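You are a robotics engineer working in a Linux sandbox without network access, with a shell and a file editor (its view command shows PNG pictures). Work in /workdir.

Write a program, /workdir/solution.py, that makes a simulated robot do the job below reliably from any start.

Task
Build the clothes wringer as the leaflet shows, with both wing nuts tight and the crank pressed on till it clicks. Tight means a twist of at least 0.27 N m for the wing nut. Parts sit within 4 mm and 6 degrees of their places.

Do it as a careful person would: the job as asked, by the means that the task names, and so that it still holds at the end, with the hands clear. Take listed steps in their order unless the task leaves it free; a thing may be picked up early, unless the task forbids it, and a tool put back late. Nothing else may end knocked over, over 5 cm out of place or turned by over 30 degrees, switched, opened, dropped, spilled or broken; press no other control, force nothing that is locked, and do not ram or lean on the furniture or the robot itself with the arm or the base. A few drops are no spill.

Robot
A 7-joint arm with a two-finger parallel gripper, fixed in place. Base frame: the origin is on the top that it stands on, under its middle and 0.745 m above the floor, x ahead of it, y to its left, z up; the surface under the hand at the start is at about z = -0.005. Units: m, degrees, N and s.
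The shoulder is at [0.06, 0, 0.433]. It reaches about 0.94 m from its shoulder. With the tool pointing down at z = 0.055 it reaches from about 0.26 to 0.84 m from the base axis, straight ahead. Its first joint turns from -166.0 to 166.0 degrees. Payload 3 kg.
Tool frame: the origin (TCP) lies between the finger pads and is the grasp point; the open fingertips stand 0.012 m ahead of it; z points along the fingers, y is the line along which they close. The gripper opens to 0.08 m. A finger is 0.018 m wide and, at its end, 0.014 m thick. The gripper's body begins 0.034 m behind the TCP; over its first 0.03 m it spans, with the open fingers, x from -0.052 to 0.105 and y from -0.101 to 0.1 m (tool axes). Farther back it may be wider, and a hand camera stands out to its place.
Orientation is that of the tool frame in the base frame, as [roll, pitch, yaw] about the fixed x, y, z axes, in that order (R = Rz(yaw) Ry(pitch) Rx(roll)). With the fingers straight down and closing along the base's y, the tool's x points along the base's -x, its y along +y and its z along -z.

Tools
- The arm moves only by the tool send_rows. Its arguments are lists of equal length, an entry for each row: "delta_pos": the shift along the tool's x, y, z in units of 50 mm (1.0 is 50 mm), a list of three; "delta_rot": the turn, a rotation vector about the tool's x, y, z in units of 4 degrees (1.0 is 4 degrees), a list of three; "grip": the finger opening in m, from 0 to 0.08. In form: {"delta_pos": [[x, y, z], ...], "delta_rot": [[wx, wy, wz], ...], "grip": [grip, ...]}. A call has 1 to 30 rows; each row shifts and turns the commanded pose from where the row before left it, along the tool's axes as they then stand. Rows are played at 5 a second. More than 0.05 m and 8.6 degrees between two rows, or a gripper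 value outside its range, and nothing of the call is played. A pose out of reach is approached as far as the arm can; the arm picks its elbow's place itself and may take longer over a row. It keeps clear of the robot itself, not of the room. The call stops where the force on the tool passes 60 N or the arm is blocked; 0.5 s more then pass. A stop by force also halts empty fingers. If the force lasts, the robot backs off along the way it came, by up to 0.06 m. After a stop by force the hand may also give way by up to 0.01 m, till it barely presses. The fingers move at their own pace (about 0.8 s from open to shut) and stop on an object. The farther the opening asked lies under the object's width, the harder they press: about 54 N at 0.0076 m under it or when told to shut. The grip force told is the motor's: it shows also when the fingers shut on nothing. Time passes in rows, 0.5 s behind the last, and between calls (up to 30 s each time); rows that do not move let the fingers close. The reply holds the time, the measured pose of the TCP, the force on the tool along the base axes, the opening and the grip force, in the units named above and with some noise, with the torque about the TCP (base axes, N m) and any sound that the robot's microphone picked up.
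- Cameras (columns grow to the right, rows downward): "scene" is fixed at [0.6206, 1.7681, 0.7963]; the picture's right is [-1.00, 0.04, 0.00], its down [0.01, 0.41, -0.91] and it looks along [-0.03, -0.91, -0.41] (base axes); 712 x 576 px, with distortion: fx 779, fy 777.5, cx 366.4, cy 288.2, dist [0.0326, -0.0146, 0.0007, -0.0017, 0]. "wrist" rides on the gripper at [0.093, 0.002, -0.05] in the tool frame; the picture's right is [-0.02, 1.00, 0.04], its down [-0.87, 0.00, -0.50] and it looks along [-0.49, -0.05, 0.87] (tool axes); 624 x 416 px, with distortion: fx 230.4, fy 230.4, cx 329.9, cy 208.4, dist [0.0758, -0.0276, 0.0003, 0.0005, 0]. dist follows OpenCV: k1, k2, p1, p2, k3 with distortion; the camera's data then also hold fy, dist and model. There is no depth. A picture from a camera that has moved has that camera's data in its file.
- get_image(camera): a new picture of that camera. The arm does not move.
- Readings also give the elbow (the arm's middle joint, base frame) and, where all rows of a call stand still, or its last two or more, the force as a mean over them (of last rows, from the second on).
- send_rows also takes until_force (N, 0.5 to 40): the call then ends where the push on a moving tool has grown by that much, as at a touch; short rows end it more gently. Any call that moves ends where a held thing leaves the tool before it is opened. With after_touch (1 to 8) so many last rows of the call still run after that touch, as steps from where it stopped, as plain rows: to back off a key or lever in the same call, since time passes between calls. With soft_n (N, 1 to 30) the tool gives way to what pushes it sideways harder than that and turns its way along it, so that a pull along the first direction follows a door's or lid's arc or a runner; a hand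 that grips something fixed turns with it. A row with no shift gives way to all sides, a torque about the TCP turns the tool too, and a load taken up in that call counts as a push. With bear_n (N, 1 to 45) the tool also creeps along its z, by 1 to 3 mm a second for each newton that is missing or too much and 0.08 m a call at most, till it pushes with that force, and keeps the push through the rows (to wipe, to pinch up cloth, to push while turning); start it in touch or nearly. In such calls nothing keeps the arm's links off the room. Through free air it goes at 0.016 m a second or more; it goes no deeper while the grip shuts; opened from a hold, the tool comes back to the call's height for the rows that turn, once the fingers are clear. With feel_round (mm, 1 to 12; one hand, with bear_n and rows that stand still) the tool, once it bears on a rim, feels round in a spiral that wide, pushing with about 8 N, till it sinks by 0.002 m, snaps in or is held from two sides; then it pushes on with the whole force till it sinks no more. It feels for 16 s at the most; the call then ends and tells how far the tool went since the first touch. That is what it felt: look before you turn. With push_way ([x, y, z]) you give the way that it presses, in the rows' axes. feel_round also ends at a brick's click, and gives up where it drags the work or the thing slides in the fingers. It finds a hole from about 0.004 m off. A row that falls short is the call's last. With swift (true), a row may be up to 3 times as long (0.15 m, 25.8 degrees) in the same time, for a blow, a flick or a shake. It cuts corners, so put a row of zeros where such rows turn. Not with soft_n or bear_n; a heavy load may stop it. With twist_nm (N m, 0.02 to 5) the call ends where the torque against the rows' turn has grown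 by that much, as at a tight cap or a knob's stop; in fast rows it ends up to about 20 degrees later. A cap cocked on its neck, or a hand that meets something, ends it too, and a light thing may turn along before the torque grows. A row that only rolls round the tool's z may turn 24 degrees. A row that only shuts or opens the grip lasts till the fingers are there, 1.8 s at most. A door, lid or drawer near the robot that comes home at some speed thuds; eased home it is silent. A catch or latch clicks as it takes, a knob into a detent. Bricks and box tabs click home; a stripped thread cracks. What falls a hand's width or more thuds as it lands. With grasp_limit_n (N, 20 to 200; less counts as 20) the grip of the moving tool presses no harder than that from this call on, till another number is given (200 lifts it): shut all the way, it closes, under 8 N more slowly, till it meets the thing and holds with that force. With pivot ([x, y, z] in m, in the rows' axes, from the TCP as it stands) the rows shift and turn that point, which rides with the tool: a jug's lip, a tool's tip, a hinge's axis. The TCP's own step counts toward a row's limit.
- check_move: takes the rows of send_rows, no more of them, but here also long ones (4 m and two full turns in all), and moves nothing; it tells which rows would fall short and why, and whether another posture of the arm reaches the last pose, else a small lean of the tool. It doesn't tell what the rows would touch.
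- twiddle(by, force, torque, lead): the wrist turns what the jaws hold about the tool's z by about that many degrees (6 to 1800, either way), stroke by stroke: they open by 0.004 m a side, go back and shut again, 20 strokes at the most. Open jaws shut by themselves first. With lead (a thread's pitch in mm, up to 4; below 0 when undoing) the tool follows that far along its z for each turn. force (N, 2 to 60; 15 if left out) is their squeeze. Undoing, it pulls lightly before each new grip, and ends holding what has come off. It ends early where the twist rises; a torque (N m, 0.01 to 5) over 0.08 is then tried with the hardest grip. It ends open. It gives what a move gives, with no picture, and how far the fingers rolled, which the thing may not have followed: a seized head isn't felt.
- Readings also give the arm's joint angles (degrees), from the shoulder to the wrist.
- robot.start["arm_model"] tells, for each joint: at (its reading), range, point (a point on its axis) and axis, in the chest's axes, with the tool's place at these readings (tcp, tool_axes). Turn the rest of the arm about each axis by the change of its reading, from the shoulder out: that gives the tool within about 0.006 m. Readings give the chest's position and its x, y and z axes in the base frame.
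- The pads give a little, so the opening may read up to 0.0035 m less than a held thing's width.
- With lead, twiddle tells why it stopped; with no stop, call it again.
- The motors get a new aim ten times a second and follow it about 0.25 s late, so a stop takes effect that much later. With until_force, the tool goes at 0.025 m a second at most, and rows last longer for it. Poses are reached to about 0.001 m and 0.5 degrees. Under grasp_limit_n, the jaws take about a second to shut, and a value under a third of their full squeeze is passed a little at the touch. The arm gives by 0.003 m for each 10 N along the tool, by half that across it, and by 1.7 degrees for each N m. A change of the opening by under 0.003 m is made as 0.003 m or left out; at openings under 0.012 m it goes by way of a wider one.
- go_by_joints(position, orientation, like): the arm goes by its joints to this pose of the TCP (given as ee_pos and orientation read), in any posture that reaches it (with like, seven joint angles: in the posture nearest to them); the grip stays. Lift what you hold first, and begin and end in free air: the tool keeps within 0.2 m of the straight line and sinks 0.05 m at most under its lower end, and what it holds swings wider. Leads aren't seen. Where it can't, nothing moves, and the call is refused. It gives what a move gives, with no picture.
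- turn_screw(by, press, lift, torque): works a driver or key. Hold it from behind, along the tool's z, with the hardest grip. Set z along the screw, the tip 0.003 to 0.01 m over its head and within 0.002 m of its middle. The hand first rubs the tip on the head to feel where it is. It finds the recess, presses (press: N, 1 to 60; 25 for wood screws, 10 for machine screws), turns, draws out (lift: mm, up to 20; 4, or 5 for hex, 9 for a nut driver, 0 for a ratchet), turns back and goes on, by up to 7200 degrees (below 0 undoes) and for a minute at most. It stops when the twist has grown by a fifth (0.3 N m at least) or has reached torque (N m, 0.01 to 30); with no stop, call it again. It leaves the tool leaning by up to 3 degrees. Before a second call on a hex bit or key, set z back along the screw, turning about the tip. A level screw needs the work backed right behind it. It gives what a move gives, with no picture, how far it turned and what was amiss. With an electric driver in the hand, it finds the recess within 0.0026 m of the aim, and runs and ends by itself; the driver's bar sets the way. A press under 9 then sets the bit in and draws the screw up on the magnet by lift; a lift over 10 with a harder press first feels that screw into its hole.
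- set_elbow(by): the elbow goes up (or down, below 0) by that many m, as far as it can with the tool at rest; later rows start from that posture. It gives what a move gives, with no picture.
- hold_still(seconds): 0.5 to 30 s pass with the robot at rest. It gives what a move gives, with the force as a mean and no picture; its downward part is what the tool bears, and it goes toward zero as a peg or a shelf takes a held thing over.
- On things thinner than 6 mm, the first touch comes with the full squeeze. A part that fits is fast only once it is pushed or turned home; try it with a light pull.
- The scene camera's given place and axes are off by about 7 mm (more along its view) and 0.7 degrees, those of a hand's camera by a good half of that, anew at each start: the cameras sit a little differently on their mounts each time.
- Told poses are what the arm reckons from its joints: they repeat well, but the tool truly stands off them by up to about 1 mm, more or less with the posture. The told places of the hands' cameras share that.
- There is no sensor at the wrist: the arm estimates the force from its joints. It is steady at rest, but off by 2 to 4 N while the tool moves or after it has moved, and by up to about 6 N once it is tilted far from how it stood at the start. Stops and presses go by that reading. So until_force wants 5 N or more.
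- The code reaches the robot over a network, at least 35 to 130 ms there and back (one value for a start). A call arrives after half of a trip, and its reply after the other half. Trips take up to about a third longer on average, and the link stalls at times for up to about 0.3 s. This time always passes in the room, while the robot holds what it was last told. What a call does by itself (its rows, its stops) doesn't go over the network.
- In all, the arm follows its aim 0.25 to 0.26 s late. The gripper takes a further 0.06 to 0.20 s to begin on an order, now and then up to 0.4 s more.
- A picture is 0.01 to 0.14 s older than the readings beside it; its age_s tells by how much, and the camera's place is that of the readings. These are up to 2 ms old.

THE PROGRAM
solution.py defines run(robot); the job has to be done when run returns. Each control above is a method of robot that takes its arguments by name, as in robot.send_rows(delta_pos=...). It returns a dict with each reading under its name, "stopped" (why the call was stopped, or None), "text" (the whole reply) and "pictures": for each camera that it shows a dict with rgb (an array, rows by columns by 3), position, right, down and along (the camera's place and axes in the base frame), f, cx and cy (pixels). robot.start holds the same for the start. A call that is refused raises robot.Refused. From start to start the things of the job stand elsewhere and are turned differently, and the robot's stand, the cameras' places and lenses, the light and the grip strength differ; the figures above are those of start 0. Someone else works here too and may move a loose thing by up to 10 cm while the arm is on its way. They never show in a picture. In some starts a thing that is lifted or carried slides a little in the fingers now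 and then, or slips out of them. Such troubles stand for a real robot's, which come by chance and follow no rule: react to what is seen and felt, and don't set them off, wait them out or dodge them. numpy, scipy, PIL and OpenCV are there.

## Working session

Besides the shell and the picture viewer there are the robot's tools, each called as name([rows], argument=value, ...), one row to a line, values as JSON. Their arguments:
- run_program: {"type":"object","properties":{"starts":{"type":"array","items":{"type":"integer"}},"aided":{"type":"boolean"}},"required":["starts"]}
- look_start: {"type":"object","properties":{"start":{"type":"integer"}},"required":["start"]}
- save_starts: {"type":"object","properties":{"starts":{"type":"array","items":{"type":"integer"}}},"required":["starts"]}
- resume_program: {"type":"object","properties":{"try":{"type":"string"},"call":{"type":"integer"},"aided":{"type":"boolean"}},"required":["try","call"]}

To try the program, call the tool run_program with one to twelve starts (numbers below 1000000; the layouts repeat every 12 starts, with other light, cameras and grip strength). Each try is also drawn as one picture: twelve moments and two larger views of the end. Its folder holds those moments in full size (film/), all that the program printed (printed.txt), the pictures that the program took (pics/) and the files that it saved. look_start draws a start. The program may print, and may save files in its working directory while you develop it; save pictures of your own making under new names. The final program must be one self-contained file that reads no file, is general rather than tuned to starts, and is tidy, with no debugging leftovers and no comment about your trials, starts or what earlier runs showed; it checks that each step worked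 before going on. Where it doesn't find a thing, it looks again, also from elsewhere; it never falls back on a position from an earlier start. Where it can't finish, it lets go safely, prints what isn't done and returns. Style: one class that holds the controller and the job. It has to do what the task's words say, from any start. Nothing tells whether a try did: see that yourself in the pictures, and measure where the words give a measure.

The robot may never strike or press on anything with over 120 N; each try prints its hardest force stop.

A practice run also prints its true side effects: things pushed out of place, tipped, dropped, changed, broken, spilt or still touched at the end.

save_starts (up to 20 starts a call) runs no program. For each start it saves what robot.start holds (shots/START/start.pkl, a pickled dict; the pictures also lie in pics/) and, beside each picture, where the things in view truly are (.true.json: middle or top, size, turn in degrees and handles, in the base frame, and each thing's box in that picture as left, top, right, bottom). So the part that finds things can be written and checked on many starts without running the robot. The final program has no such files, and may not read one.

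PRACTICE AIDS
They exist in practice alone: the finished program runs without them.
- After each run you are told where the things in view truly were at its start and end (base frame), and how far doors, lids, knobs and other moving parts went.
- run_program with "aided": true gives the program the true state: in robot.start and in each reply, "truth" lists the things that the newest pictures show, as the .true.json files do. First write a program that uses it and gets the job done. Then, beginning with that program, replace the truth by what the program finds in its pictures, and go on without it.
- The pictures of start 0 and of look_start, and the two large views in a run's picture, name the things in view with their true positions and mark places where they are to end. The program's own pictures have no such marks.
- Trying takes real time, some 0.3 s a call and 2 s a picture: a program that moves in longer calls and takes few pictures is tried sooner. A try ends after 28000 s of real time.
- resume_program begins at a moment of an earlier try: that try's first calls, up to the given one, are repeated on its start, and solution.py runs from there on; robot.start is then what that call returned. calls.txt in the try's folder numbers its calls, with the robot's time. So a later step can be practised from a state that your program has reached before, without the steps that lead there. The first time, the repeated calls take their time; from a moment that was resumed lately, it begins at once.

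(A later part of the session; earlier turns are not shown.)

```bash
cd /workdir && ls && ls src dev runs && cat src/a_geom.py src/b_shapes.py
```

```text
dev
pics
runs
shots
solution.py
src
start0
v
dev:
base.py
cal.py
cams0.pkl
cams9.pkl
d_frame.py
d_hand.py
d_parts.py
devlib.py
dims.py
e1.py
e2.py
fr.pkl
ld.py
mont.py
rough.pkl
t.py

runs:
002_start9
003_start9
004_start9
005_start0
005_start9
006_start1
007_start0
007_start1
007_start10
007_start11
007_start2
007_start3
007_start4
007_start5
007_start6
007_start7
007_start8
007_start9

src:
a_geom.py
b_shapes.py
c_vision.py
e_arm.py
"""Builds the hand clothes wringer from its kit, step by step as its leaflet shows."""
from types import SimpleNamespace as Record

import cv2
import numpy as np
from scipy import ndimage
from scipy.optimize import least_squares
from scipy.spatial import ConvexHull
from scipy.spatial.transform import Rotation

MM = 0.001
EX, EY, EZ = np.eye(3)


# ---------------------------------------------------------------- poses

def unit(v):
    v = np.asarray(v, float)
    return v / (np.linalg.norm(v, axis=-1, keepdims=True) + 1e-12)


def norm(v):
    return float(np.linalg.norm(v))


def rotation(vector):
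    return cv2.Rodrigues(np.array(vector, float))[0]


def rotvec(matrix):
    return Rotation.from_matrix(matrix[:3, :3]).as_rotvec()


def pose(axes, place):
    T = np.eye(4)
    T[:3, :3], T[:3, 3] = axes, place
    return T


def shift(vector):
    return pose(np.eye(3), vector)


def at_mm(x, y, z):
    return shift(np.array([x, y, z]) * MM)


def turn(axis, degrees):
    return pose(rotation(unit(axis) * np.radians(degrees)), 0)


def inverse(T):
    return pose(T[:3, :3].T, -T[:3, 3] @ T[:3, :3])


def apply(T, points):
    return np.asarray(points, float) @ T[:3, :3].T + T[:3, 3]


def about(point, T):
    """The turn T, made about a point instead of the origin."""
    return shift(point) @ T @ shift(-np.asarray(point))


def angle(a, b):
    return float(np.degrees(np.arccos(np.clip(unit(a) @ unit(b), -1, 1))))


def turn_between(A, B):
    return float(np.degrees(np.arccos(np.clip((np.sum(A[:3, :3] * B[:3, :3]) - 1) / 2, -1, 1))))


def swing(a, b):
    """The shortest turn that takes direction a to direction b."""
    return turn(np.cross(a, b), angle(a, b))


# ---------------------------------------------------------------- solids: unions of convex pieces

def box(x0, x1, y0, y1, z0, z1):
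    return np.array([[x, y, z] for x in (x0, x1) for y in (y0, y1) for z in (z0, z1)], float)


def circle(radius, z, x=0.0, y=0.0, sides=20):
    a = (np.arange(sides) + 0.5) * 2 * np.pi / sides
    r = radius * (1 + 2.5 / sides ** 2)
    return np.c_[x + r * np.cos(a), y + r * np.sin(a), np.full(sides, float(z))]


def rod(radius, z0, z1, x=0.0, y=0.0, sides=20):
    return np.vstack([circle(radius, z, x, y, sides) for z in (z0, z1)])


def solid(pieces, holes=(), step=2.5, scale=1.0):
    """A solid from the corners of its pieces and the rims of its holes (mm), with points along its edges."""
    planes, edges, count = [], [], 0
    for corners in pieces:
        hull = ConvexHull(corners)
        faces = hull.equations
        planes.append(faces[np.unique(faces.round(4) + 0.0, axis=0, return_index=True)[1]])
        for f, (triangle, beside) in enumerate(zip(hull.simplices + count, hull.neighbors)):
            for k, g in enumerate(beside):
                if f < g and faces[f, :3] @ faces[g, :3] < 0.9999:
                    edges.append((triangle[k - 1], triangle[k - 2], faces[f, :3], faces[g, :3], False))
        count += len(corners)
    for rim, normal in holes:
        edges += [(count + k, count + (k + 1) % len(rim), normal, normal, True) for k in range(len(rim))]
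        count += len(rim)
    corners = np.vstack(list(pieces) + [rim for rim, _ in holes])
    first, second, left, right, drawn = (np.array(column) for column in zip(*edges))
    counts = np.maximum(1, np.round(np.linalg.norm(corners[second] - corners[first], axis=1) / step)).astype(int)
    edge = np.repeat(np.arange(len(edges)), counts)
    share = np.concatenate([(np.arange(n) + 0.5) / n for n in counts])[:, None]
    size = scale * MM
    a, b = corners[first[edge]] * size, corners[second[edge]] * size
    points, along, left, right = a + (b - a) * share, unit(b - a), left[edge], right[edge]
    s = Record(planes=np.vstack(planes) * [1, 1, 1, size], corners=np.vstack(pieces) * size,
               pieces=[p * size for p in pieces], starts=np.cumsum([0] + [len(p) for p in planes[:-1]]))
    s.middle = (s.corners.min(0) + s.corners.max(0)) / 2
    s.radius = np.linalg.norm(s.corners - s.middle, axis=1).max()
    filled = sum(distance(s, points + 0.2 * MM * (np.cos(t) * left + np.sin(t) * np.cross(along, left))) < 0
                 for t in (np.arange(16) + 0.5) * np.pi / 8)
    smooth = (np.sum(left * right, 1) > 0.85) & ~drawn[edge]
    keep = drawn[edge] | np.where(smooth, filled <= 8, (filled != 8) & (filled < 15))
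    s.points, s.along, s.left, s.right, s.smooth = (v[keep] for v in (points, along, left, right, smooth))
    s.src = (first[edge][keep], second[edge][keep], share[keep])  # DEV
    return s


def distance(s, points):
    """Signed distance of points from a solid, a little short of the truth near its edges."""
    heights = s.planes[:, :3] @ points.T + s.planes[:, 3:]
    return np.min([h.max(0) for h in np.split(heights, s.starts[1:])], axis=0)


def hidden(s, points, eye, slack=0.3 * MM):
    """Which of the points the solid hides from the eye (all in the solid's axes)."""
    planes = s.planes.astype(np.float32)
    near = planes[:, :3] @ points.T.astype(np.float32) + (planes[:, 3:] + np.float32(slack))
    far = (planes[:, :3] @ eye + planes[:, 3] + slack).astype(np.float32)[:, None]
    crossing = near / (near - far + np.float32(1e-12))
    enter = np.where(near > 0, np.where(far > 0, 2, crossing), 0)
    leave = np.where((far > 0) & (near <= 0), crossing, 1)
    cuts = s.starts[1:]
    return np.any([a.max(0) < b.min(0) for a, b in zip(np.split(enter, cuts), np.split(leave, cuts))], axis=0)


def edges_seen(s, eye):
    """Indices of the edge points of a solid that show from the eye (in the solid's axes)."""
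    sight = eye - s.points
    left, right = np.sum(sight * s.left, 1) > 0, np.sum(sight * s.right, 1) > 0
    index = np.flatnonzero(np.where(s.smooth, left ^ right, left | right))
    return index[~hidden(s, s.points[index], eye)]


# ---------------------------------------------------------------- the kit (mm, at the nominal size)
# The frame's axes: x runs to the crank end, y to the back, z up from the board that it stands on.

SIDES = (1, -1)
POST_X, POST_TOP, SILL_TOP = 103.15, 139.3, 41.0
STUD_Y, STUD_TOP = 21.0, 167.2
PIN_X, PIN_Y, PIN_FOOT, PIN_TOP = 66.9, -52.35, 64.45, 91.9
ROLLER_RADIUS, SHAFT_RADIUS, DRIVE_END = 19.15, 4.7, 137.5


def frame_shape():
    pieces = [box(-125.6, 125.6, -71.3, 42.7, 3, 10.2)]
    for s in SIDES:
        pieces += [box(s * 95.95, s * 110.3, t * 14.65, t * 27.2, 10.2, POST_TOP) for t in SIDES]
        pieces += [box(s * 95.95, s * 110.3, -14.65, 14.65, 10.2, SILL_TOP),
                   rod(3.7, POST_TOP, STUD_TOP, s * POST_X, -s * STUD_Y, 12),
                   rod(6.1, 10.2, PIN_FOOT, s * PIN_X, PIN_Y, 12), rod(3.5, PIN_FOOT, PIN_TOP, s * PIN_X, PIN_Y, 12)]
    return pieces, []


def pan_shape():
    walls = [box(-91.3, 91.3, s * 24.3, s * 26.8, 0, 20.8) for s in SIDES]
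    ends = [box(s * 88.8, s * 91.3, -24.3, 24.3, 0, 20.8) for s in SIDES]
    return walls + ends + [box(-88.8, 88.8, -24.3, 24.3, 0, 2.9)], []


def flanges(height):
    return [box(t * 8.37, t * 11.8, s * 13.65, s * 19.8, 0, height) for s in SIDES for t in SIDES]


def fork_shape():
    prongs = [box(-11.8, 11.8, s * 5.42, s * 13.65, 0, 60.3) for s in SIDES]
    return prongs + flanges(60.3) + [box(-11.8, 11.8, -5.42, 5.42, 0, 12)], []


def roller_shape(end):
    return [rod(ROLLER_RADIUS, -88.2, 88.2, sides=28), rod(SHAFT_RADIUS, 88.2, end, sides=12),
            rod(SHAFT_RADIUS, -118.2, -88.2, sides=12)], []


def block_shape():
    return [box(-11.8, 11.8, -13.65, 13.65, 0, 14.3), rod(3.6, 14.3, 23, sides=12)] + flanges(14.3), []


def tube_shape(radius, bore, height):
    return [rod(radius, 0, height)], [(circle(bore, height, sides=16), EZ), (circle(bore, 0, sides=16), -EZ)]


def bar_shape():
    holes = [(circle(4.5, z, s * POST_X, -s * STUD_Y, 12), n) for s in SIDES for z, n in ((9.5, EZ), (0, -EZ))]
    return [box(-120.5, 120.5, -27.6, 27.6, 0, 9.5), box(-47.5, 47.5, -8.5, 8.5, 9.5, 25)], holes


def nut_shape():
    wing = [(6.86, 2.54), (16.82, 8.75), (18.87, 19.9), (11.72, 20.66), (6.86, 12.05)]
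    hub, holes = tube_shape(7.46, 4.1, 12.54)
    return hub + [np.array([[s * x, y, z] for x, z in wing for y in (-1.45, 1.45)]) for s in SIDES], holes


def shelf_shape():
    holes = [(circle(4.2, z, s * PIN_X, 0, 12), n) for s in SIDES for z, n in ((8.4, EZ), (0, -EZ))]
    return [box(-87.9, 87.9, -17.15, 17.15, 0, 8.4)], holes


def crank_shape():
    return ([rod(9.7, 0, 18.9), box(6, 44, -6.1, 6.1, 8.6, 18.9), rod(8.37, 18.9, 63.8, 37)],
            [(circle(5, 0, sides=12), -EZ)])


def finger_shape(opening):
    """Both fingers in tool axes: pad, the tip behind it, the slanted shank and the root."""
    pieces = [box(-8.7, 8.7, 0, 9.5, -6, 12), box(-8.7, 8.7, 9.5, 14.5, -6, 12),
              np.vstack([box(-8.7, 8.7, 8, 16, -6.1, -6), box(-10.5, 10.5, 19, 26.4, -23, -22.9)]),
              box(-10.5, 10.5, 12, 26.4, -36, -23)]
    return [(p + [0, opening / MM / 2, 0]) * [1, s, 1] for p in pieces for s in SIDES], []


def palm_shape():
    """The rest of the hand in tool axes: body, the box on its back, the camera with its stalk, and the flange."""
    body = np.vstack([box(-17, 17, -97, 97, -35, -34), box(-20.5, 20.5, -103, 101, -44, -40),
                      box(-26, 26, -103, 101, -108, -100)])
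    camera = apply(shift([88, 0, -50]) @ turn(EY, -34), box(-13, 13, -14, 14, -23, 1))
    stalk = np.vstack([box(28, 29, -5, 5, -102, -90), box(90, 91, -5, 5, -72, -60)])
    return [body, box(-52, -26, -16, 16, -84, -46), camera, stalk, rod(46, -250, -98, sides=10),
            box(-36, 36, -100, 100, -148, -106)], []
```

```bash
cd /workdir && cat src/c_vision.py src/e_arm.py
```

```text
# ---------------------------------------------------------------- pictures

def make_view(picture):
    """A picture with its camera: T takes camera axes to the base frame."""
    u, _, vt = np.linalg.svd(np.array([picture[k] for k in ("right", "down", "along")], float).T)
    K = np.array([[picture["f"], 0, picture["cx"]], [0, picture.get("fy", picture["f"]), picture["cy"]], [0, 0, 1]])
    rgb = np.ascontiguousarray(picture["rgb"], np.uint8)
    root = np.sqrt(cv2.GaussianBlur(rgb.astype(np.float32), (0, 0), 0.6) + 12) * 20
    mix = np.float32([[0.33, 0.34, 0.33], [0.9, -0.9, 0], [0.4, 0.4, -0.8]])
    told = pose(u @ vt, picture["position"])
    return Record(rgb=rgb, tone=cv2.transform(root, mix), told=told, T=told, K=K, f=float(picture["f"]),
                  dist=np.array(picture.get("dist", np.zeros(5)), float), free=np.ones(rgb.shape[:2], bool), maps={})


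def project(view, points):
    """Pixels of points in the base frame; those out of the camera's sight fall far outside the picture."""
    c = (np.asarray(points) - view.T[:3, 3]) @ view.T[:3, :3]
    depth = np.maximum(c[..., 2], 1e-4)
    x, y = c[..., 0] / depth, c[..., 1] / depth
    r = np.minimum(x * x + y * y, 4.0)
    k1, k2, p1, p2, k3 = view.dist
    radial = 1 + r * (k1 + r * (k2 + r * k3)) + (r < 4) * 2 * (p1 * y + p2 * x)
    return np.stack([(x * radial + p2 * r) * view.K[0, 0] + view.K[0, 2],
                     (y * radial + p1 * r) * view.K[1, 1] + view.K[1, 2]], -1)


def camera_rays(view, pixels):
    flat = cv2.undistortPointsIter(np.asarray(pixels, float).reshape(-1, 1, 2), view.K, view.dist, None, None,
                                   (cv2.TERM_CRITERIA_COUNT, 20, 0)).reshape(-1, 2)
    return unit(np.c_[flat, np.ones(len(flat))])


def in_sight(view, pixels, margin=4):
    """Which pixels lie in the picture and are not covered by the hand."""
    h, w = view.free.shape
    u, v = pixels[..., 0], pixels[..., 1]
    inside = (u > margin) & (v > margin) & (u < w - 1 - margin) & (v < h - 1 - margin)
    return inside & view.free[np.clip(v + 0.5, 0, h - 1).astype(int), np.clip(u + 0.5, 0, w - 1).astype(int)]


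def sample(image, pixels):
    grid = np.clip(pixels, -9, 9999).astype(np.float32).reshape(len(pixels), -1, 2)
    values = cv2.remap(image, grid, None, cv2.INTER_LINEAR, borderMode=cv2.BORDER_REPLICATE)
    return values.reshape(pixels.shape[:-1] + image.shape[2:])


def unblocked(view, points, others):
    """Which points none of the other (solid, pose) pairs hides."""
    eye, clear = view.T[:3, 3], np.ones(len(points), bool)
    reach = np.linalg.norm(points - eye, axis=1)
    rays = (points - eye) / reach[:, None]
    for s, T in others:
        middle = apply(T, s.middle) - eye
        ahead = rays @ middle
        near = clear & (middle @ middle - ahead ** 2 < s.radius ** 2) & (ahead < reach + s.radius)
        if near.any():
            back = inverse(T)
            clear[near] = ~hidden(s, apply(back, points[near]), apply(back, eye))
    return clear


def outline(s, T, view, others=()):
    """The edge points of a solid at pose T that a view shows: indices, places, pixels and normals in the picture."""
    index = edges_seen(s, apply(inverse(T), view.T[:3, 3]))
    points = apply(T, s.points[index])
    pixels = project(view, points)
    tangent = project(view, points + s.along[index] @ T[:3, :3].T * MM) - pixels
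    per_mm = view.f * MM / np.linalg.norm(points - view.T[:3, 3], axis=1)
    keep = in_sight(view, pixels) & (np.linalg.norm(tangent, axis=1) > 0.25 * per_mm)
    keep[keep] = unblocked(view, points[keep], others)
    return index[keep], points[keep], pixels[keep], unit(tangent[keep, ::-1] * [1, -1])


def steps_across(view, pixels, normals, reach, count=3):
    """Offsets (px) and heights of the strongest steps in the picture across each edge point."""
    offsets = np.arange(-reach - 1.25, reach + 1.3, 0.5)
    line = pixels[:, None] + normals[:, None] * offsets[:, None]
    side = (normals[:, ::-1] * [-1.3, 1.3])[:, None]
    profile = sum(sample(view.tone, line + side * k) for k in (-1, 0, 1)) / 3
    slope = np.linalg.norm(profile[:, 3:] - profile[:, :-3], axis=2)
    before, here, after = slope[:, :-2], slope[:, 1:-1], slope[:, 2:]
    height = np.where((here > before) & (here >= after), here, 0)
    place = offsets[1:-4] + 0.75 + 0.25 * (after - before) / np.maximum(2 * here - before - after, 1e-3) * (height > 0)
    best = np.argsort(-height, axis=1)[:, :count]
    return np.take_along_axis(place, best, 1), np.take_along_axis(height, best, 1)


def edge_terms(s, T, view, sigma, others=()):
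    """For each visible edge point: its place, the picture's steps near it and its pixels of shift per metre."""
    index, points, pixels, normals = outline(s, T, view, others)
    if len(index) < 4:
        return None
    place, height = steps_across(view, pixels, normals, np.ceil(2.2 * sigma + 0.5))
    moved = project(view, points[:, None] + np.eye(3) * 1e-5) - pixels[:, None]
    return Record(index=index, points=points, pixels=pixels, normals=normals, place=place,
                  trust=height ** 2 / (height ** 2 + 12.0 ** 2), gain=np.einsum("nij,nj->ni", moved, normals) / 1e-5)


def match_steps(place, trust, moved, sigma):
    """Softly assigns edge points to steps: weight and offset for each point."""
    w = trust * np.exp(-0.5 * ((place - moved[:, None]) / sigma) ** 2)
    total = w.sum(1)
    return total / (total + 0.25), (w * place).sum(1) / (total + 1e-9)


def edge_maps(view, spread):
    """For eight directions, how much like an edge the picture is at or near each pixel (0 to 255)."""
    if spread not in view.maps:
        gx, gy = (cv2.Sobel(view.tone, -1, dx, 1 - dx, scale=1 / 8) for dx in (1, 0))
        a, b = (cv2.GaussianBlur(cv2.transform(m, np.ones((1, 3))), (0, 0), 0.6) for m in (gx * gx - gy * gy, 2 * gx * gy))
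        power = cv2.magnitude(a, b) + 1e-3
        crest = power / (power + 4.5 ** 2) * np.sqrt(power / cv2.dilate(power, np.ones((3, 3))))
        disc = cv2.getStructuringElement(cv2.MORPH_ELLIPSE, (2 * spread + 1,) * 2)
        maps = []
        for t in np.arange(8, dtype=np.float32) * np.float32(np.pi / 4):
            m = cv2.convertScaleAbs(crest * np.maximum((a * np.cos(t) + b * np.sin(t)) / power, 0) ** 2, alpha=255)
            maps.append(cv2.GaussianBlur(cv2.dilate(m, disc), (0, 0), 0.7 * spread) if spread else m)
        view.maps[spread] = np.array(maps)
    return view.maps[spread]


def edge_response(view, pixels, normals, spread):
    direction = np.round(np.arctan2(normals[:, 1], normals[:, 0]) * 8 / np.pi).astype(int) % 8
    h, w = view.free.shape
    u, v = (np.clip(pixels[..., k] + 0.5, 0, n - 1).astype(int) for k, n in enumerate((w, h)))
    return edge_maps(view, spread).ravel()[(direction * h + v) * w + u] / 255


def support(s, T, views, others=()):
    """The share of the solid's visible edges that the pictures bear out."""
    found = [edge_response(view, *outline(s, T, view, others)[2:], 0) for view in views]
    return float(np.concatenate(found).sum() / (sum(map(len, found)) + 8))


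def best_shift(s, T, views, shifts, spread, others=(), most=60):
    """Tries the pose at each of the shifts; gives the best score and pose."""
    total, count = np.zeros(len(shifts)), 6
    for view in views:
        _, points, pixels, normals = outline(s, T, view, others)
        few = np.linspace(0, len(points) - 1, min(most, len(points))).astype(int)
        slopes = (project(view, points[few, None] + np.eye(3) * MM) - pixels[few, None]) / MM
        moved = (shifts @ slopes.transpose(1, 0, 2).reshape(3, -1)).reshape(len(shifts), -1, 2)
        total += edge_response(view, pixels[few] + moved, normals[few], spread).sum(1)
        count += len(few)
    best = int(np.argmax(total))
    return total[best] / count, shift(shifts[best]) @ T


def grid(reach, step, heights=(0.0,)):
    side = np.arange(-(reach // step), reach // step + 1) * step
    return np.array([[x, y, z] for x in side for y in side for z in heights if np.hypot(x, y) <= reach])


def refine(s, T, views, sigmas=(3, 2, 1.3, 0.9, 0.6), others=(), slack=None):
    """Moves a pose until the solid's edges lie on those in the pictures.

    slack = (axes, six spreads in mm and degrees) holds the pose near the one given, along and about those axes.
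    """
    axes, spreads = slack or (np.eye(3), (30, 30, 30, 60, 60, 60))
    root = np.kron(np.eye(2), axes[:3, :3].T) / (np.array(spreads) * np.repeat([MM, np.pi / 180], 3))[:, None]
    hold, gone = root.T @ root, np.zeros(6)
    for sigma in sigmas:
        middle = apply(T, s.middle)
        terms = [e for view in views if (e := edge_terms(s, T, view, sigma, others))]
        if not terms:
            break
        J = np.vstack([np.c_[e.gain, np.cross(e.points - middle, e.gain)] for e in terms])
        place, trust = np.vstack([e.place for e in terms]), np.vstack([e.trust for e in terms])
        x = np.zeros(6)
        for _ in range(5):
            weight, offset = match_steps(place, trust, J @ x, sigma)
            x = np.linalg.solve((J.T * weight) @ J + hold, J.T @ (weight * offset) - hold @ gone)
        T = shift(x[:3]) @ about(middle, pose(rotation(x[3:]), 0)) @ T
        gone += x
    return T


class WringerBuilder:
    """The arm's controller and the job."""

    def __init__(self, robot):
        self.robot = robot
        self.reply = self.tool = self.joints = self.opening = None
        self.note(robot.start)
        self.aim, self.grip = self.tool, self.opening
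        model = robot.start["arm_model"]
        joints = np.array(model["point"]) + robot.start["chest position"]
        self.shoulder = joints[1]
        self.upper_arm, self.forearm = norm(joints[3] - joints[1]), norm(joints[4] - joints[3])
        wrist = np.array(model["tool_axes"]) @ (np.array(model["point"][4]) - model["tcp"])
        self.wrist_aside, self.wrist_back = norm(wrist[:2]), -wrist[2]
        self.forearm_bend = np.radians(angle(joints[4] - joints[3], model["axis"][4]))
        self.ranges = np.array(model["range"])
        self.mount = inverse(self.tool) @ make_view(robot.start["pictures"]["wrist"]).told
        self.lens = np.eye(4)

    # ------------------------------------------------------------ the arm

    def note(self, reply):
        self.reply = reply
        self.tool = pose(Rotation.from_euler("xyz", reply["orientation"], degrees=True).as_matrix(), reply["ee_pos"])
        self.joints, self.opening = np.array(reply["joint angles"]), reply["opening"]
        return reply

    def posture(self, T):
        """The arm with its elbow up and the tool at T, or None if that is out of reach."""
        z = T[:3, 2]
        knuckle = T[:3, 3] - z * self.wrist_back
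        hinge = unit(np.cross(EZ, knuckle - self.shoulder))
        for _ in range(8):
            hinge = unit(hinge - z * (hinge @ z))
            wrist = knuckle + np.cross(hinge, z) * self.wrist_aside
            span = wrist - self.shoulder
            length, out = norm(span), unit(span * [1, 1, 0])
            if not 0.25 < length < self.upper_arm + self.forearm - 0.012:
                return None
            dip = np.arccos((length ** 2 + self.forearm ** 2 - self.upper_arm ** 2) / (2 * length * self.forearm))
            dip -= np.arcsin(span[2] / length)
            axis = out * np.cos(dip + self.forearm_bend) - EZ * np.sin(dip + self.forearm_bend)
            level, across = np.cross(EZ, out), unit(np.cross(axis, z))
            sign = 1 if across @ level >= 0 or angle(axis, z) > 45 else -1
            hinge = unit(hinge + 2 * sign * across)
        inward = np.cross(hinge, z)
        roll = np.degrees(np.arctan2(np.cross(inward, T[:3, 0]) @ z, inward @ T[:3, 0]))
        middle = self.ranges[6].mean()
        return Record(wrist=wrist, hinge=hinge, axis=axis, swivel=angle(hinge, level), bend=sign * angle(axis, z),
                      roll=(roll - middle + 180) % 360 - 180 + middle, stretch=length)

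    def lean_and_heading(self, T):
        """A tool pose as a lean from straight down and a heading, counted the way that the last joint can turn."""
        lean = swing(-EZ, T[:3, 2])
        x = lean[:3, :3].T @ T[:3, 0]
        heading = np.degrees(np.arctan2(-x[1], -x[0]))
        arm = self.posture(T)
        out = T[:3, 3] - T[:3, 2] * self.wrist_back - self.shoulder
        near = np.degrees(np.arctan2(out[1], out[0])) - (arm.roll if arm else self.ranges[6].mean())
        return rotvec(lean), (heading - near + 180) % 360 - 180 + near

    def between(self, A, B, step, swivel):
        """Tool poses from A to B, at most step metres and swivel degrees apart, easing in and out."""
        (lean_a, heading_a), (lean_b, heading_b) = self.lean_and_heading(A), self.lean_and_heading(B)
        sweep = abs(heading_b - heading_a) + np.degrees(norm(lean_b - lean_a))
        count = max(1, int(np.ceil(max(norm(B[:3, 3] - A[:3, 3]) / step, sweep / swivel))))
        pace = np.ones(count) if count < 3 else np.r_[0.4, np.ones(count), 0.4]
        return [pose(rotation(lean_a + (lean_b - lean_a) * u), A[:3, 3] + (B[:3, 3] - A[:3, 3]) * u)
                @ turn(EZ, heading_a + (heading_b - heading_a) * u) @ turn(EY, 180) for u in np.cumsum(pace) / pace.sum()]

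    def play(self, poses, **options):
        """Sends the tool through the poses, one row each."""
        for first in range(0, len(poses), 30):
            batch = poses[first:first + 30]
            rows = [inverse(a) @ b for a, b in zip([self.aim] + batch, batch)]
            self.note(self.robot.send_rows(delta_pos=[(row[:3, 3] / 0.05).tolist() for row in rows],
                                           delta_rot=[(np.degrees(rotvec(row)) / 4).tolist() for row in rows],
                                           grip=[float(self.grip)] * len(rows), **options))
            self.aim = batch[-1]
            log("  play", len(rows), options or "", "at", self.where(), "err", (self.tool[:3, 3] - self.aim[:3, 3]) / MM, round(turn_between(self.tool, self.aim), 2), self.reply["ft_force"], "open", self.opening, "q", self.joints.round().tolist(), self.reply["stopped"] or "")  # DEV
            if self.reply["stopped"]:
                self.aim = self.tool
                return False
        return True

    def move(self, *goals, step=0.04, swivel=8.0, rest=0):
        """Moves through free air by way of the given poses; tells whether the tool arrived."""
        poses = []
        for a, b in zip((self.aim,) + goals, goals):
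            poses += self.between(a, b, step, swivel)
        self.play(poses + poses[-1:] * rest)
        miss = inverse(self.aim) @ self.tool
        share = 1.0 if norm(miss[:3, 3]) > 2 * MM or turn_between(miss, np.eye(4)) > 1 else 0.2 * (len(poses) > 3)
        self.aim = self.aim @ pose(rotation(rotvec(miss) * share), miss[:3, 3] * share)
        return norm(self.tool[:3, 3] - goals[-1][:3, 3]) < 6 * MM and turn_between(self.tool, goals[-1]) < 3

    def picture(self):
        """A new view from the hand's camera, which also tells the tool's pose more finely than the readings."""
        picture = self.robot.get_image(camera="wrist")["pictures"]["wrist"]
        view = make_view(picture)
        view.T, view.tool, view.opening = view.told @ self.lens, view.told @ inverse(self.mount), self.opening
        view.id = keep_shot(picture, self)  # DEV
        return view

    def stance(self, x, y, z, heading, pitch=0.0):
        """A tool pose over the frame's point (mm): the camera looks along heading, and further down by pitch."""
        return self.frame @ at_mm(x, y, z) @ turn(EZ, heading) @ turn(EY, 180 + pitch)
```

```bash
cd /workdir && cat dev/devlib.py dev/e2.py dev/dims.py dev/ld.py dev/mont.py dev/base.py
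```

```text
import pickle, time, os, json, traceback
np.set_printoptions(precision=2, suppress=True, linewidth=250)
_T0 = time.time()
_N = [0]
def log(*a):
    with open('log.txt', 'a') as f: print(*a, file=f)
def keep_shot(picture, b):
    os.makedirs('shots', exist_ok=True); _N[0] += 1
    p = dict(picture); p['rgb'] = cv2.imencode('.png', p['rgb'])[1]
    pickle.dump(dict(pic=p, tool=b.tool, opening=b.opening, q=b.joints, lens=b.lens, mount=b.mount), open(f'shots/{_N[0]:03d}.pkl', 'wb'))
    log('  shot', _N[0], 'real', round(time.time() - _T0), 'cpu', round(time.process_time()), 'sim', b.reply['time'])
    return _N[0]
WringerBuilder.where = lambda self: (apply(inverse(self.frame), self.tool[:3, 3]) / MM).round(1) if getattr(self, 'frame', None) is not None else self.tool[:3, 3]
def run(robot):
    b=WringerBuilder(robot); s=solid(*frame_shape(),step=5)
    v=make_view(robot.start['pictures']['scene'])
    c=np.log(cv2.GaussianBlur(v.rgb.astype(np.float32),(0,0),1)+8)
    g=((c[...,1]-c[...,0]>.3)&(c[...,1]-c[...,2]>.08)).astype(np.uint8)
    n,lab,st,ce=cv2.connectedComponentsWithStats(g)
    for k in np.argsort(-st[1:,4])+1:
        r=camera_rays(v,ce[k])[0]@v.T[:3,:3].T; p=v.T[:3,3]+r*(.04-v.T[2,3])/r[2]
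        if r[2]<0 and .25<np.hypot(*p[:2])<.85: break
    p[2]=.004
    B=sorted((best_shift(s,shift(p)@turn(EZ,a),[v],grid(.07,.005),3,most=150) for a in range(0,360,4)),key=lambda b:-b[0])
    T=refine(s,B[0][1],[v],(5,4,3,2,1.3,.9),slack=(np.eye(3),(50,50,50,.3,.3,30)))
    e=v.T[:3,3]; b.frame=shift(e+(T[:3,3]-e)*(.004-e[2])/(T[2,3]-e[2]))@turn(EZ,np.degrees(np.arctan2(T[1,0],T[0,0])))
    pickle.dump(dict(frame=b.frame,start=dict(robot.start)),open('info.pkl','wb'))
    for st in [(70,-10,235,180,-10),(-110,-10,220,200,25),(-290,-60,200,200,0),(-300,-120,200,270,0),(-20,-40,220,270,10),(-70,-20,220,360,-10),(0,-50,220,420,20),(180,-130,215,380,25),
               (350,-150,140,360,15),(350,30,140,360,15),(400,-60,140,270,15),(240,0,150,270,15),(250,-170,140,270,15),(370,-130,140,200,15),(300,20,150,190,15)]:
        T=b.stance(*st); b.move(T,rest=1); b.picture(); a=b.posture(T); log(a and (round(a.swivel),round(a.bend),round(a.roll)))
import sys,pickle; sys.path.insert(0,'/workdir/dev')
import base
from mont import mont, Image
exec(open('/workdir/src/a_geom.py').read()); exec(open('/workdir/src/c_vision.py').read())
np.set_printoptions(precision=2,suppress=True,linewidth=200)
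def views_of(C):
    V=[]
    for c in C:
        v=make_view(dict(rgb=c.rgb,right=c.R[:,0],down=c.R[:,1],along=c.R[:,2],position=c.p,f=c.K[0,0],fy=c.K[1,1],cx=c.K[0,2],cy=c.K[1,2],dist=c.d)); v.name=c.name; v.tool=pose(c.tR,c.tp); v.opening=c.opening
        v.free[265:,:240]=False; v.free[265:,420:]=False; V.append(v)
    return V
def draw(s,T,v,size=300,pad=1.1,centre=None,rad=None,dots=True,others=()):
    c=apply(T,s.middle) if centre is None else centre; uv=project(v,c); r=(rad or s.radius)*pad*v.f/((c-v.T[:3,3])@v.T[:3,2]); z=size/(2*r)
    M=np.array([[-z,0,size/2+uv[0]*z],[0,-z,size/2+uv[1]*z]]); im=cv2.warpAffine(v.rgb,M,(size,size),flags=cv2.INTER_CUBIC)
    im=(255*(im/255.)**.75).astype(np.uint8)
    if dots:
        _,_,px,n=outline(s,T,v,others)
        for p,q in zip(px@M[:,:2].T+M[:,2],n):
            t=np.array([-q[1],q[0]])*1.2; cv2.line(im,tuple(((p-t)*16).astype(int)),tuple(((p+t)*16).astype(int)),(255,0,255),1,cv2.LINE_AA,4)
    return Image.fromarray(im)
def fitdims(build,P,free,inst,sigmas=(4,3,2,1.5,1,.7,.6,.6),handeye=False,scale_free=False):
    """inst: list of Record(T,views,scale). build(P)->(pieces,holes)."""
    for sg in sigmas:
        pc,ho=build(Record(**P)); c0=np.vstack(pc+[h for h,_ in ho]); D=[]
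        for k in free:
            a,b=build(Record(**{**P,k:P[k]+.01})); D.append((np.vstack(a+[h for h,_ in b])-c0)/.01*MM)
        n=len(free)+13*len(inst); Js=[];Pl=[];Tr=[]
        for i,o in enumerate(inst):
            s=solid(pc,ho,step=getattr(o,'step',2),scale=o.scale); o.s=s; f,g,sh=s.src; mid=apply(o.T,s.middle); o.mid=mid
            for v in o.views:
                e=edge_terms(s,o.T,v,sg,getattr(o,'others',()))
                if e is None: continue
                J=np.zeros((len(e.index),n))
                for k,d in enumerate(D):
                    dd=(d[f]*(1-sh)+d[g]*sh)[e.index]@o.T[:3,:3].T*o.scale; J[:,k]=(dd*e.gain).sum(1)
                b=len(free)+13*i; J[:,b:b+3]=e.gain*MM; J[:,b+3:b+6]=np.cross(e.points-mid,e.gain)*.01
                if handeye:
                    J[:,b+6:b+9]=-e.gain@v.T[:3,:3]*MM; J[:,b+9:b+12]=-np.cross(e.points-v.T[:3,3],e.gain)@v.T[:3,:3]*.003
                if scale_free and (i>0 or not free): J[:,b+12]=((e.points-o.T[:3,3])*e.gain).sum(1)*.003
                Js.append(J);Pl.append(e.place);Tr.append(e.trust)
        J=np.vstack(Js);Pl=np.vstack(Pl);Tr=np.vstack(Tr);x=np.zeros(n)
        reg=np.ones(n)*.3; reg[:len(free)]=max(1,20*(sg-1)**2*3)
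        for it in range(6):
            w,r=match_steps(Pl,Tr,J@x,sg); x=np.linalg.solve((J.T*w)@J+np.diag(reg),J.T@(w*r))
        for k,name in enumerate(free): P[name]=P[name]+float(x[k])
        for i,o in enumerate(inst):
            b=len(free)+13*i; o.T=shift(x[b:b+3]*MM)@about(o.mid,pose(rotation(x[b+3:b+6]*.01),0))@o.T; o.scale*=1+x[b+12]*.003
            if handeye:
                for v in getattr(o,'allviews',o.views): v.T=v.T@pose(rotation(x[b+9:b+12]*.003),x[b+6:b+9]*MM)
    print('w',w.mean().round(3),'rms',np.sqrt((w*(r-J@x)**2).sum()/w.sum()).round(3),{k:round(P[k],2) for k in free},[round(float(o.scale),4) for o in inst])
    for o in inst: o.s=solid(*build(Record(**P)),step=getattr(o,'step',2),scale=o.scale)
    return P
from dims import *
V9=views_of(pickle.load(open('dev/cams9.pkl','rb')));V0=views_of(pickle.load(open('dev/cams0.pkl','rb')))
d=pickle.load(open('dev/fr.pkl','rb'))
for V,k in((V9,'T9'),(V0,'T0')):
    for v,T in zip(V,d[k]): v.T=T
F9,F0=[T@at_mm(0,0,-3) for T in d['F']]
def near(V,c,n=6,r=0.02):
    c=np.array(c,float);L=[(norm(v.T[:3,3]-c),i) for i,v in enumerate(V) if in_sight(v,project(v,c+np.vstack([np.eye(3),-np.eye(3)])*r)).all()]
    return [V[i] for _,i in sorted(L)[:n]]
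def onz(v,uv,z):
    r=camera_rays(v,[(623-uv[0]%624,415-uv[1]%416)])[0]@v.T[:3,:3].T; return v.T[:3,3]+r*(z-v.T[2,3])/r[2]
def crops(V,c,r,n=6,size=250): return [draw(None,None,v,size,centre=np.array(c,float),rad=r,dots=False) for v in near(V,c,n,r*.7)]
import sys,pickle
from PIL import Image, ImageDraw
def mont(ims,cols,out='v/a.png',labels=None):
    w=max(i.size[0] for i in ims);h=max(i.size[1] for i in ims)
    M=Image.new('RGB',(w*cols,h*((len(ims)+cols-1)//cols)))
    for i,im in enumerate(ims):
        M.paste(im,((i%cols)*w,(i//cols)*h))
        ImageDraw.Draw(M).text(((i%cols)*w+3,(i//cols)*h+2),str(labels[i] if labels else i),fill=(255,0,255))
    M.save(out)
if __name__=='__main__':
    S=pickle.load(open(f'runs/{sys.argv[1]}/shots.pkl','rb'))
    idx=list(eval(sys.argv[2]))
    mont([Image.fromarray(S[i]['pic']['rgb']).rotate(180 if S[i]['cam']=='wrist' else 0) for i in idx],int(sys.argv[3]),labels=idx)
import numpy as np, cv2, pickle, time, os, sys
from scipy.spatial.transform import Rotation as Rot
np.set_printoptions(precision=4, suppress=True, linewidth=200)
def log(*a):
    with open('log.txt','a') as f: print(*a,file=f)
def unit(v):
    v=np.asarray(v,float); return v/np.linalg.norm(v)
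def rv(axis,deg): return Rot.from_rotvec(unit(axis)*np.radians(deg)).as_matrix()
def rz(d): return rv([0,0,1],d)
DOWN=np.diag([-1.,1,-1])
class Cam:
    def __init__(s,p):
        s.p=np.array(p['position'],float)
        M=np.array([p['right'],p['down'],p['along']],float).T
        u,_,vt=np.linalg.svd(M); s.R=u@vt
        s.K=np.array([[p['f'],0,p['cx']],[0,p.get('fy',p['f']),p['cy']],[0,0,1]]); s.d=np.array(p['dist'],float); s.rgb=p.get('rgb')
    def proj(s,X):
        X=(np.asarray(X,float).reshape(-1,3)-s.p)@s.R
        return cv2.projectPoints(X,np.zeros(3),np.zeros(3),s.K,s.d)[0].reshape(-1,2)
    def ray(s,uv):
        n=cv2.undistortPointsIter(np.asarray(uv,float).reshape(-1,1,2),s.K,s.d,None,None,(3,50,1e-9)).reshape(-1,2)
        return np.c_[n,np.ones(len(n))]@s.R.T
    def onz(s,uv,z):
        r=s.ray(uv); return s.p+r*((z-s.p[2])/r[:,2:3])
class Ex:
    def __init__(s,robot):
        s.r=robot; s.upd(robot.start); s.grip=robot.start['opening']; s.shots=[]
        if 'wrist' in robot.start.get('pictures',{}): w=robot.start['pictures']['wrist']
        else: w=robot.get_image(camera='wrist')['pictures']['wrist']
        c=Cam(w); s.cp=s.R.T@(c.p-s.p); s.cR=s.R.T@c.R
    def upd(s,o):
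        s.o=o
        if 'ee_pos' in o:
            s.q=o['joint angles']; s.opening=o['opening']; s.p=np.array(o['ee_pos']); s.R=Rot.from_euler('xyz',o['orientation'],degrees=True).as_matrix()
        return o
    def move(s,p,R=None,grip=None,step=.04,rstep=8,**kw):
        R=s.R if R is None else R; p=np.array(p,float)
        if grip is not None: s.grip=grip
        w=Rot.from_matrix(s.R.T@R).as_rotvec(); d=p-s.p
        n=int(max(1,np.ceil(np.linalg.norm(d)/step),np.ceil(np.degrees(np.linalg.norm(w))/rstep)))
        Rc=s.R.copy(); dp=[];dr=[]
        for i in range(n):
            dp.append((Rc.T@d/n/.05).tolist()); dr.append((np.degrees(w)/n/4).tolist()); Rc=Rc@Rot.from_rotvec(w/n).as_matrix()
        for i in range(0,n,30):
            o=s.upd(s.r.send_rows(delta_pos=dp[i:i+30],delta_rot=dr[i:i+30],grip=[s.grip]*len(dp[i:i+30]),**kw))
            if o['stopped']: break
        log('move',p,'err',(s.p-p)*1000,round(np.degrees(Rot.from_matrix(s.R.T@R).magnitude()),2),o['stopped'],o['ft_force'],o['joint angles'],o['time'])
        return o
    def psi(s):
        z=s.R[:,2]; ax=np.cross(z,[0,0,-1.]); a=np.arcsin(min(1,np.linalg.norm(ax)))
        T=Rot.from_rotvec(-ax/(np.linalg.norm(ax)+1e-12)*a); x=(T.inv().as_matrix()@s.R)[:,0]
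        y=np.degrees(np.arctan2(-x[1],-x[0])); mid=np.degrees(np.arctan2(s.p[1],s.p[0]-.06))+45
        return (y-mid+180)%360-180+mid, T.as_rotvec()
    def go(s,p,psi,tilt=0,grip=None):
        p=np.array(p,float); p0=s.p; y0,t0=s.psi()
        if grip is not None: s.grip=grip
        t1=rz(psi)@np.array([0,1.,0])*np.radians(tilt)
        n=int(max(1,np.ceil(np.linalg.norm(p-p0)/.04),np.ceil((abs(psi-y0)+np.degrees(np.linalg.norm(t1-t0)))/8)))
        Rc=s.R;pc=p0;dp=[];dr=[]
        for i in range(1,n+1):
            u=i/n; R=Rot.from_rotvec(t0+(t1-t0)*u).as_matrix()@rz(y0+(psi-y0)*u)@DOWN; q=p0+(p-p0)*u
            dp.append((Rc.T@(q-pc)/.05).tolist()); dr.append((np.degrees(Rot.from_matrix(Rc.T@R).as_rotvec())/4).tolist()); Rc,pc=R,q
        dp+=[[0,0,0]]*2; dr+=[[0,0,0]]*2
        for i in range(0,len(dp),30):
            o=s.upd(s.r.send_rows(delta_pos=dp[i:i+30],delta_rot=dr[i:i+30],grip=[s.grip]*len(dp[i:i+30])))
            if o['stopped']: break
        log('go',p,'err',((s.p-p)*1000).round(1),round(np.degrees(Rot.from_matrix(s.R.T@R).magnitude()),2),o['stopped'],o['ft_force'],o['joint angles'],o['time'])
    def view(s,t,psi,back,z,name,tilt=0,safe=None):
        p=np.array([t[0],t[1],z])-rz(psi)@np.array([back,0,0])
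        if safe:
            y,_=s.psi()
            if s.p[2]<safe-.005: s.go([s.p[0],s.p[1],safe],y)
            s.go([p[0],p[1],max(safe,z)],psi,tilt)
        if not safe or z<safe: s.go(p,psi,tilt)
        s.snap(name)
    def look(s,target,along,up,dist,name,**kw):
        z=unit(along); x=unit(np.cross(z,up)); y=np.cross(z,x)
        R=np.c_[x,y,z]@s.cR.T; p=np.array(target)-z*dist-R@s.cp
        s.move(p,R,**kw); return s.snap(name)
    def snap(s,name,cam='wrist'):
        o=s.upd(s.r.get_image(camera=cam))
        s.shots.append(dict(name=name,cam=cam,pic=o['pictures'][cam],p=s.p,R=s.R,truth=o.get('truth'),opening=s.opening,q=s.q))
        return o
    def save(s): pickle.dump(s.shots,open('shots.pkl','wb'))
def tri(cams,uvs):
    A=np.zeros((3,3));b=np.zeros(3)
    for c,uv in zip(cams,uvs):
        d=unit(c.ray(uv)[0]);M=np.eye(3)-np.outer(d,d);A+=M;b+=M@c.p
    return np.linalg.solve(A,b)
```

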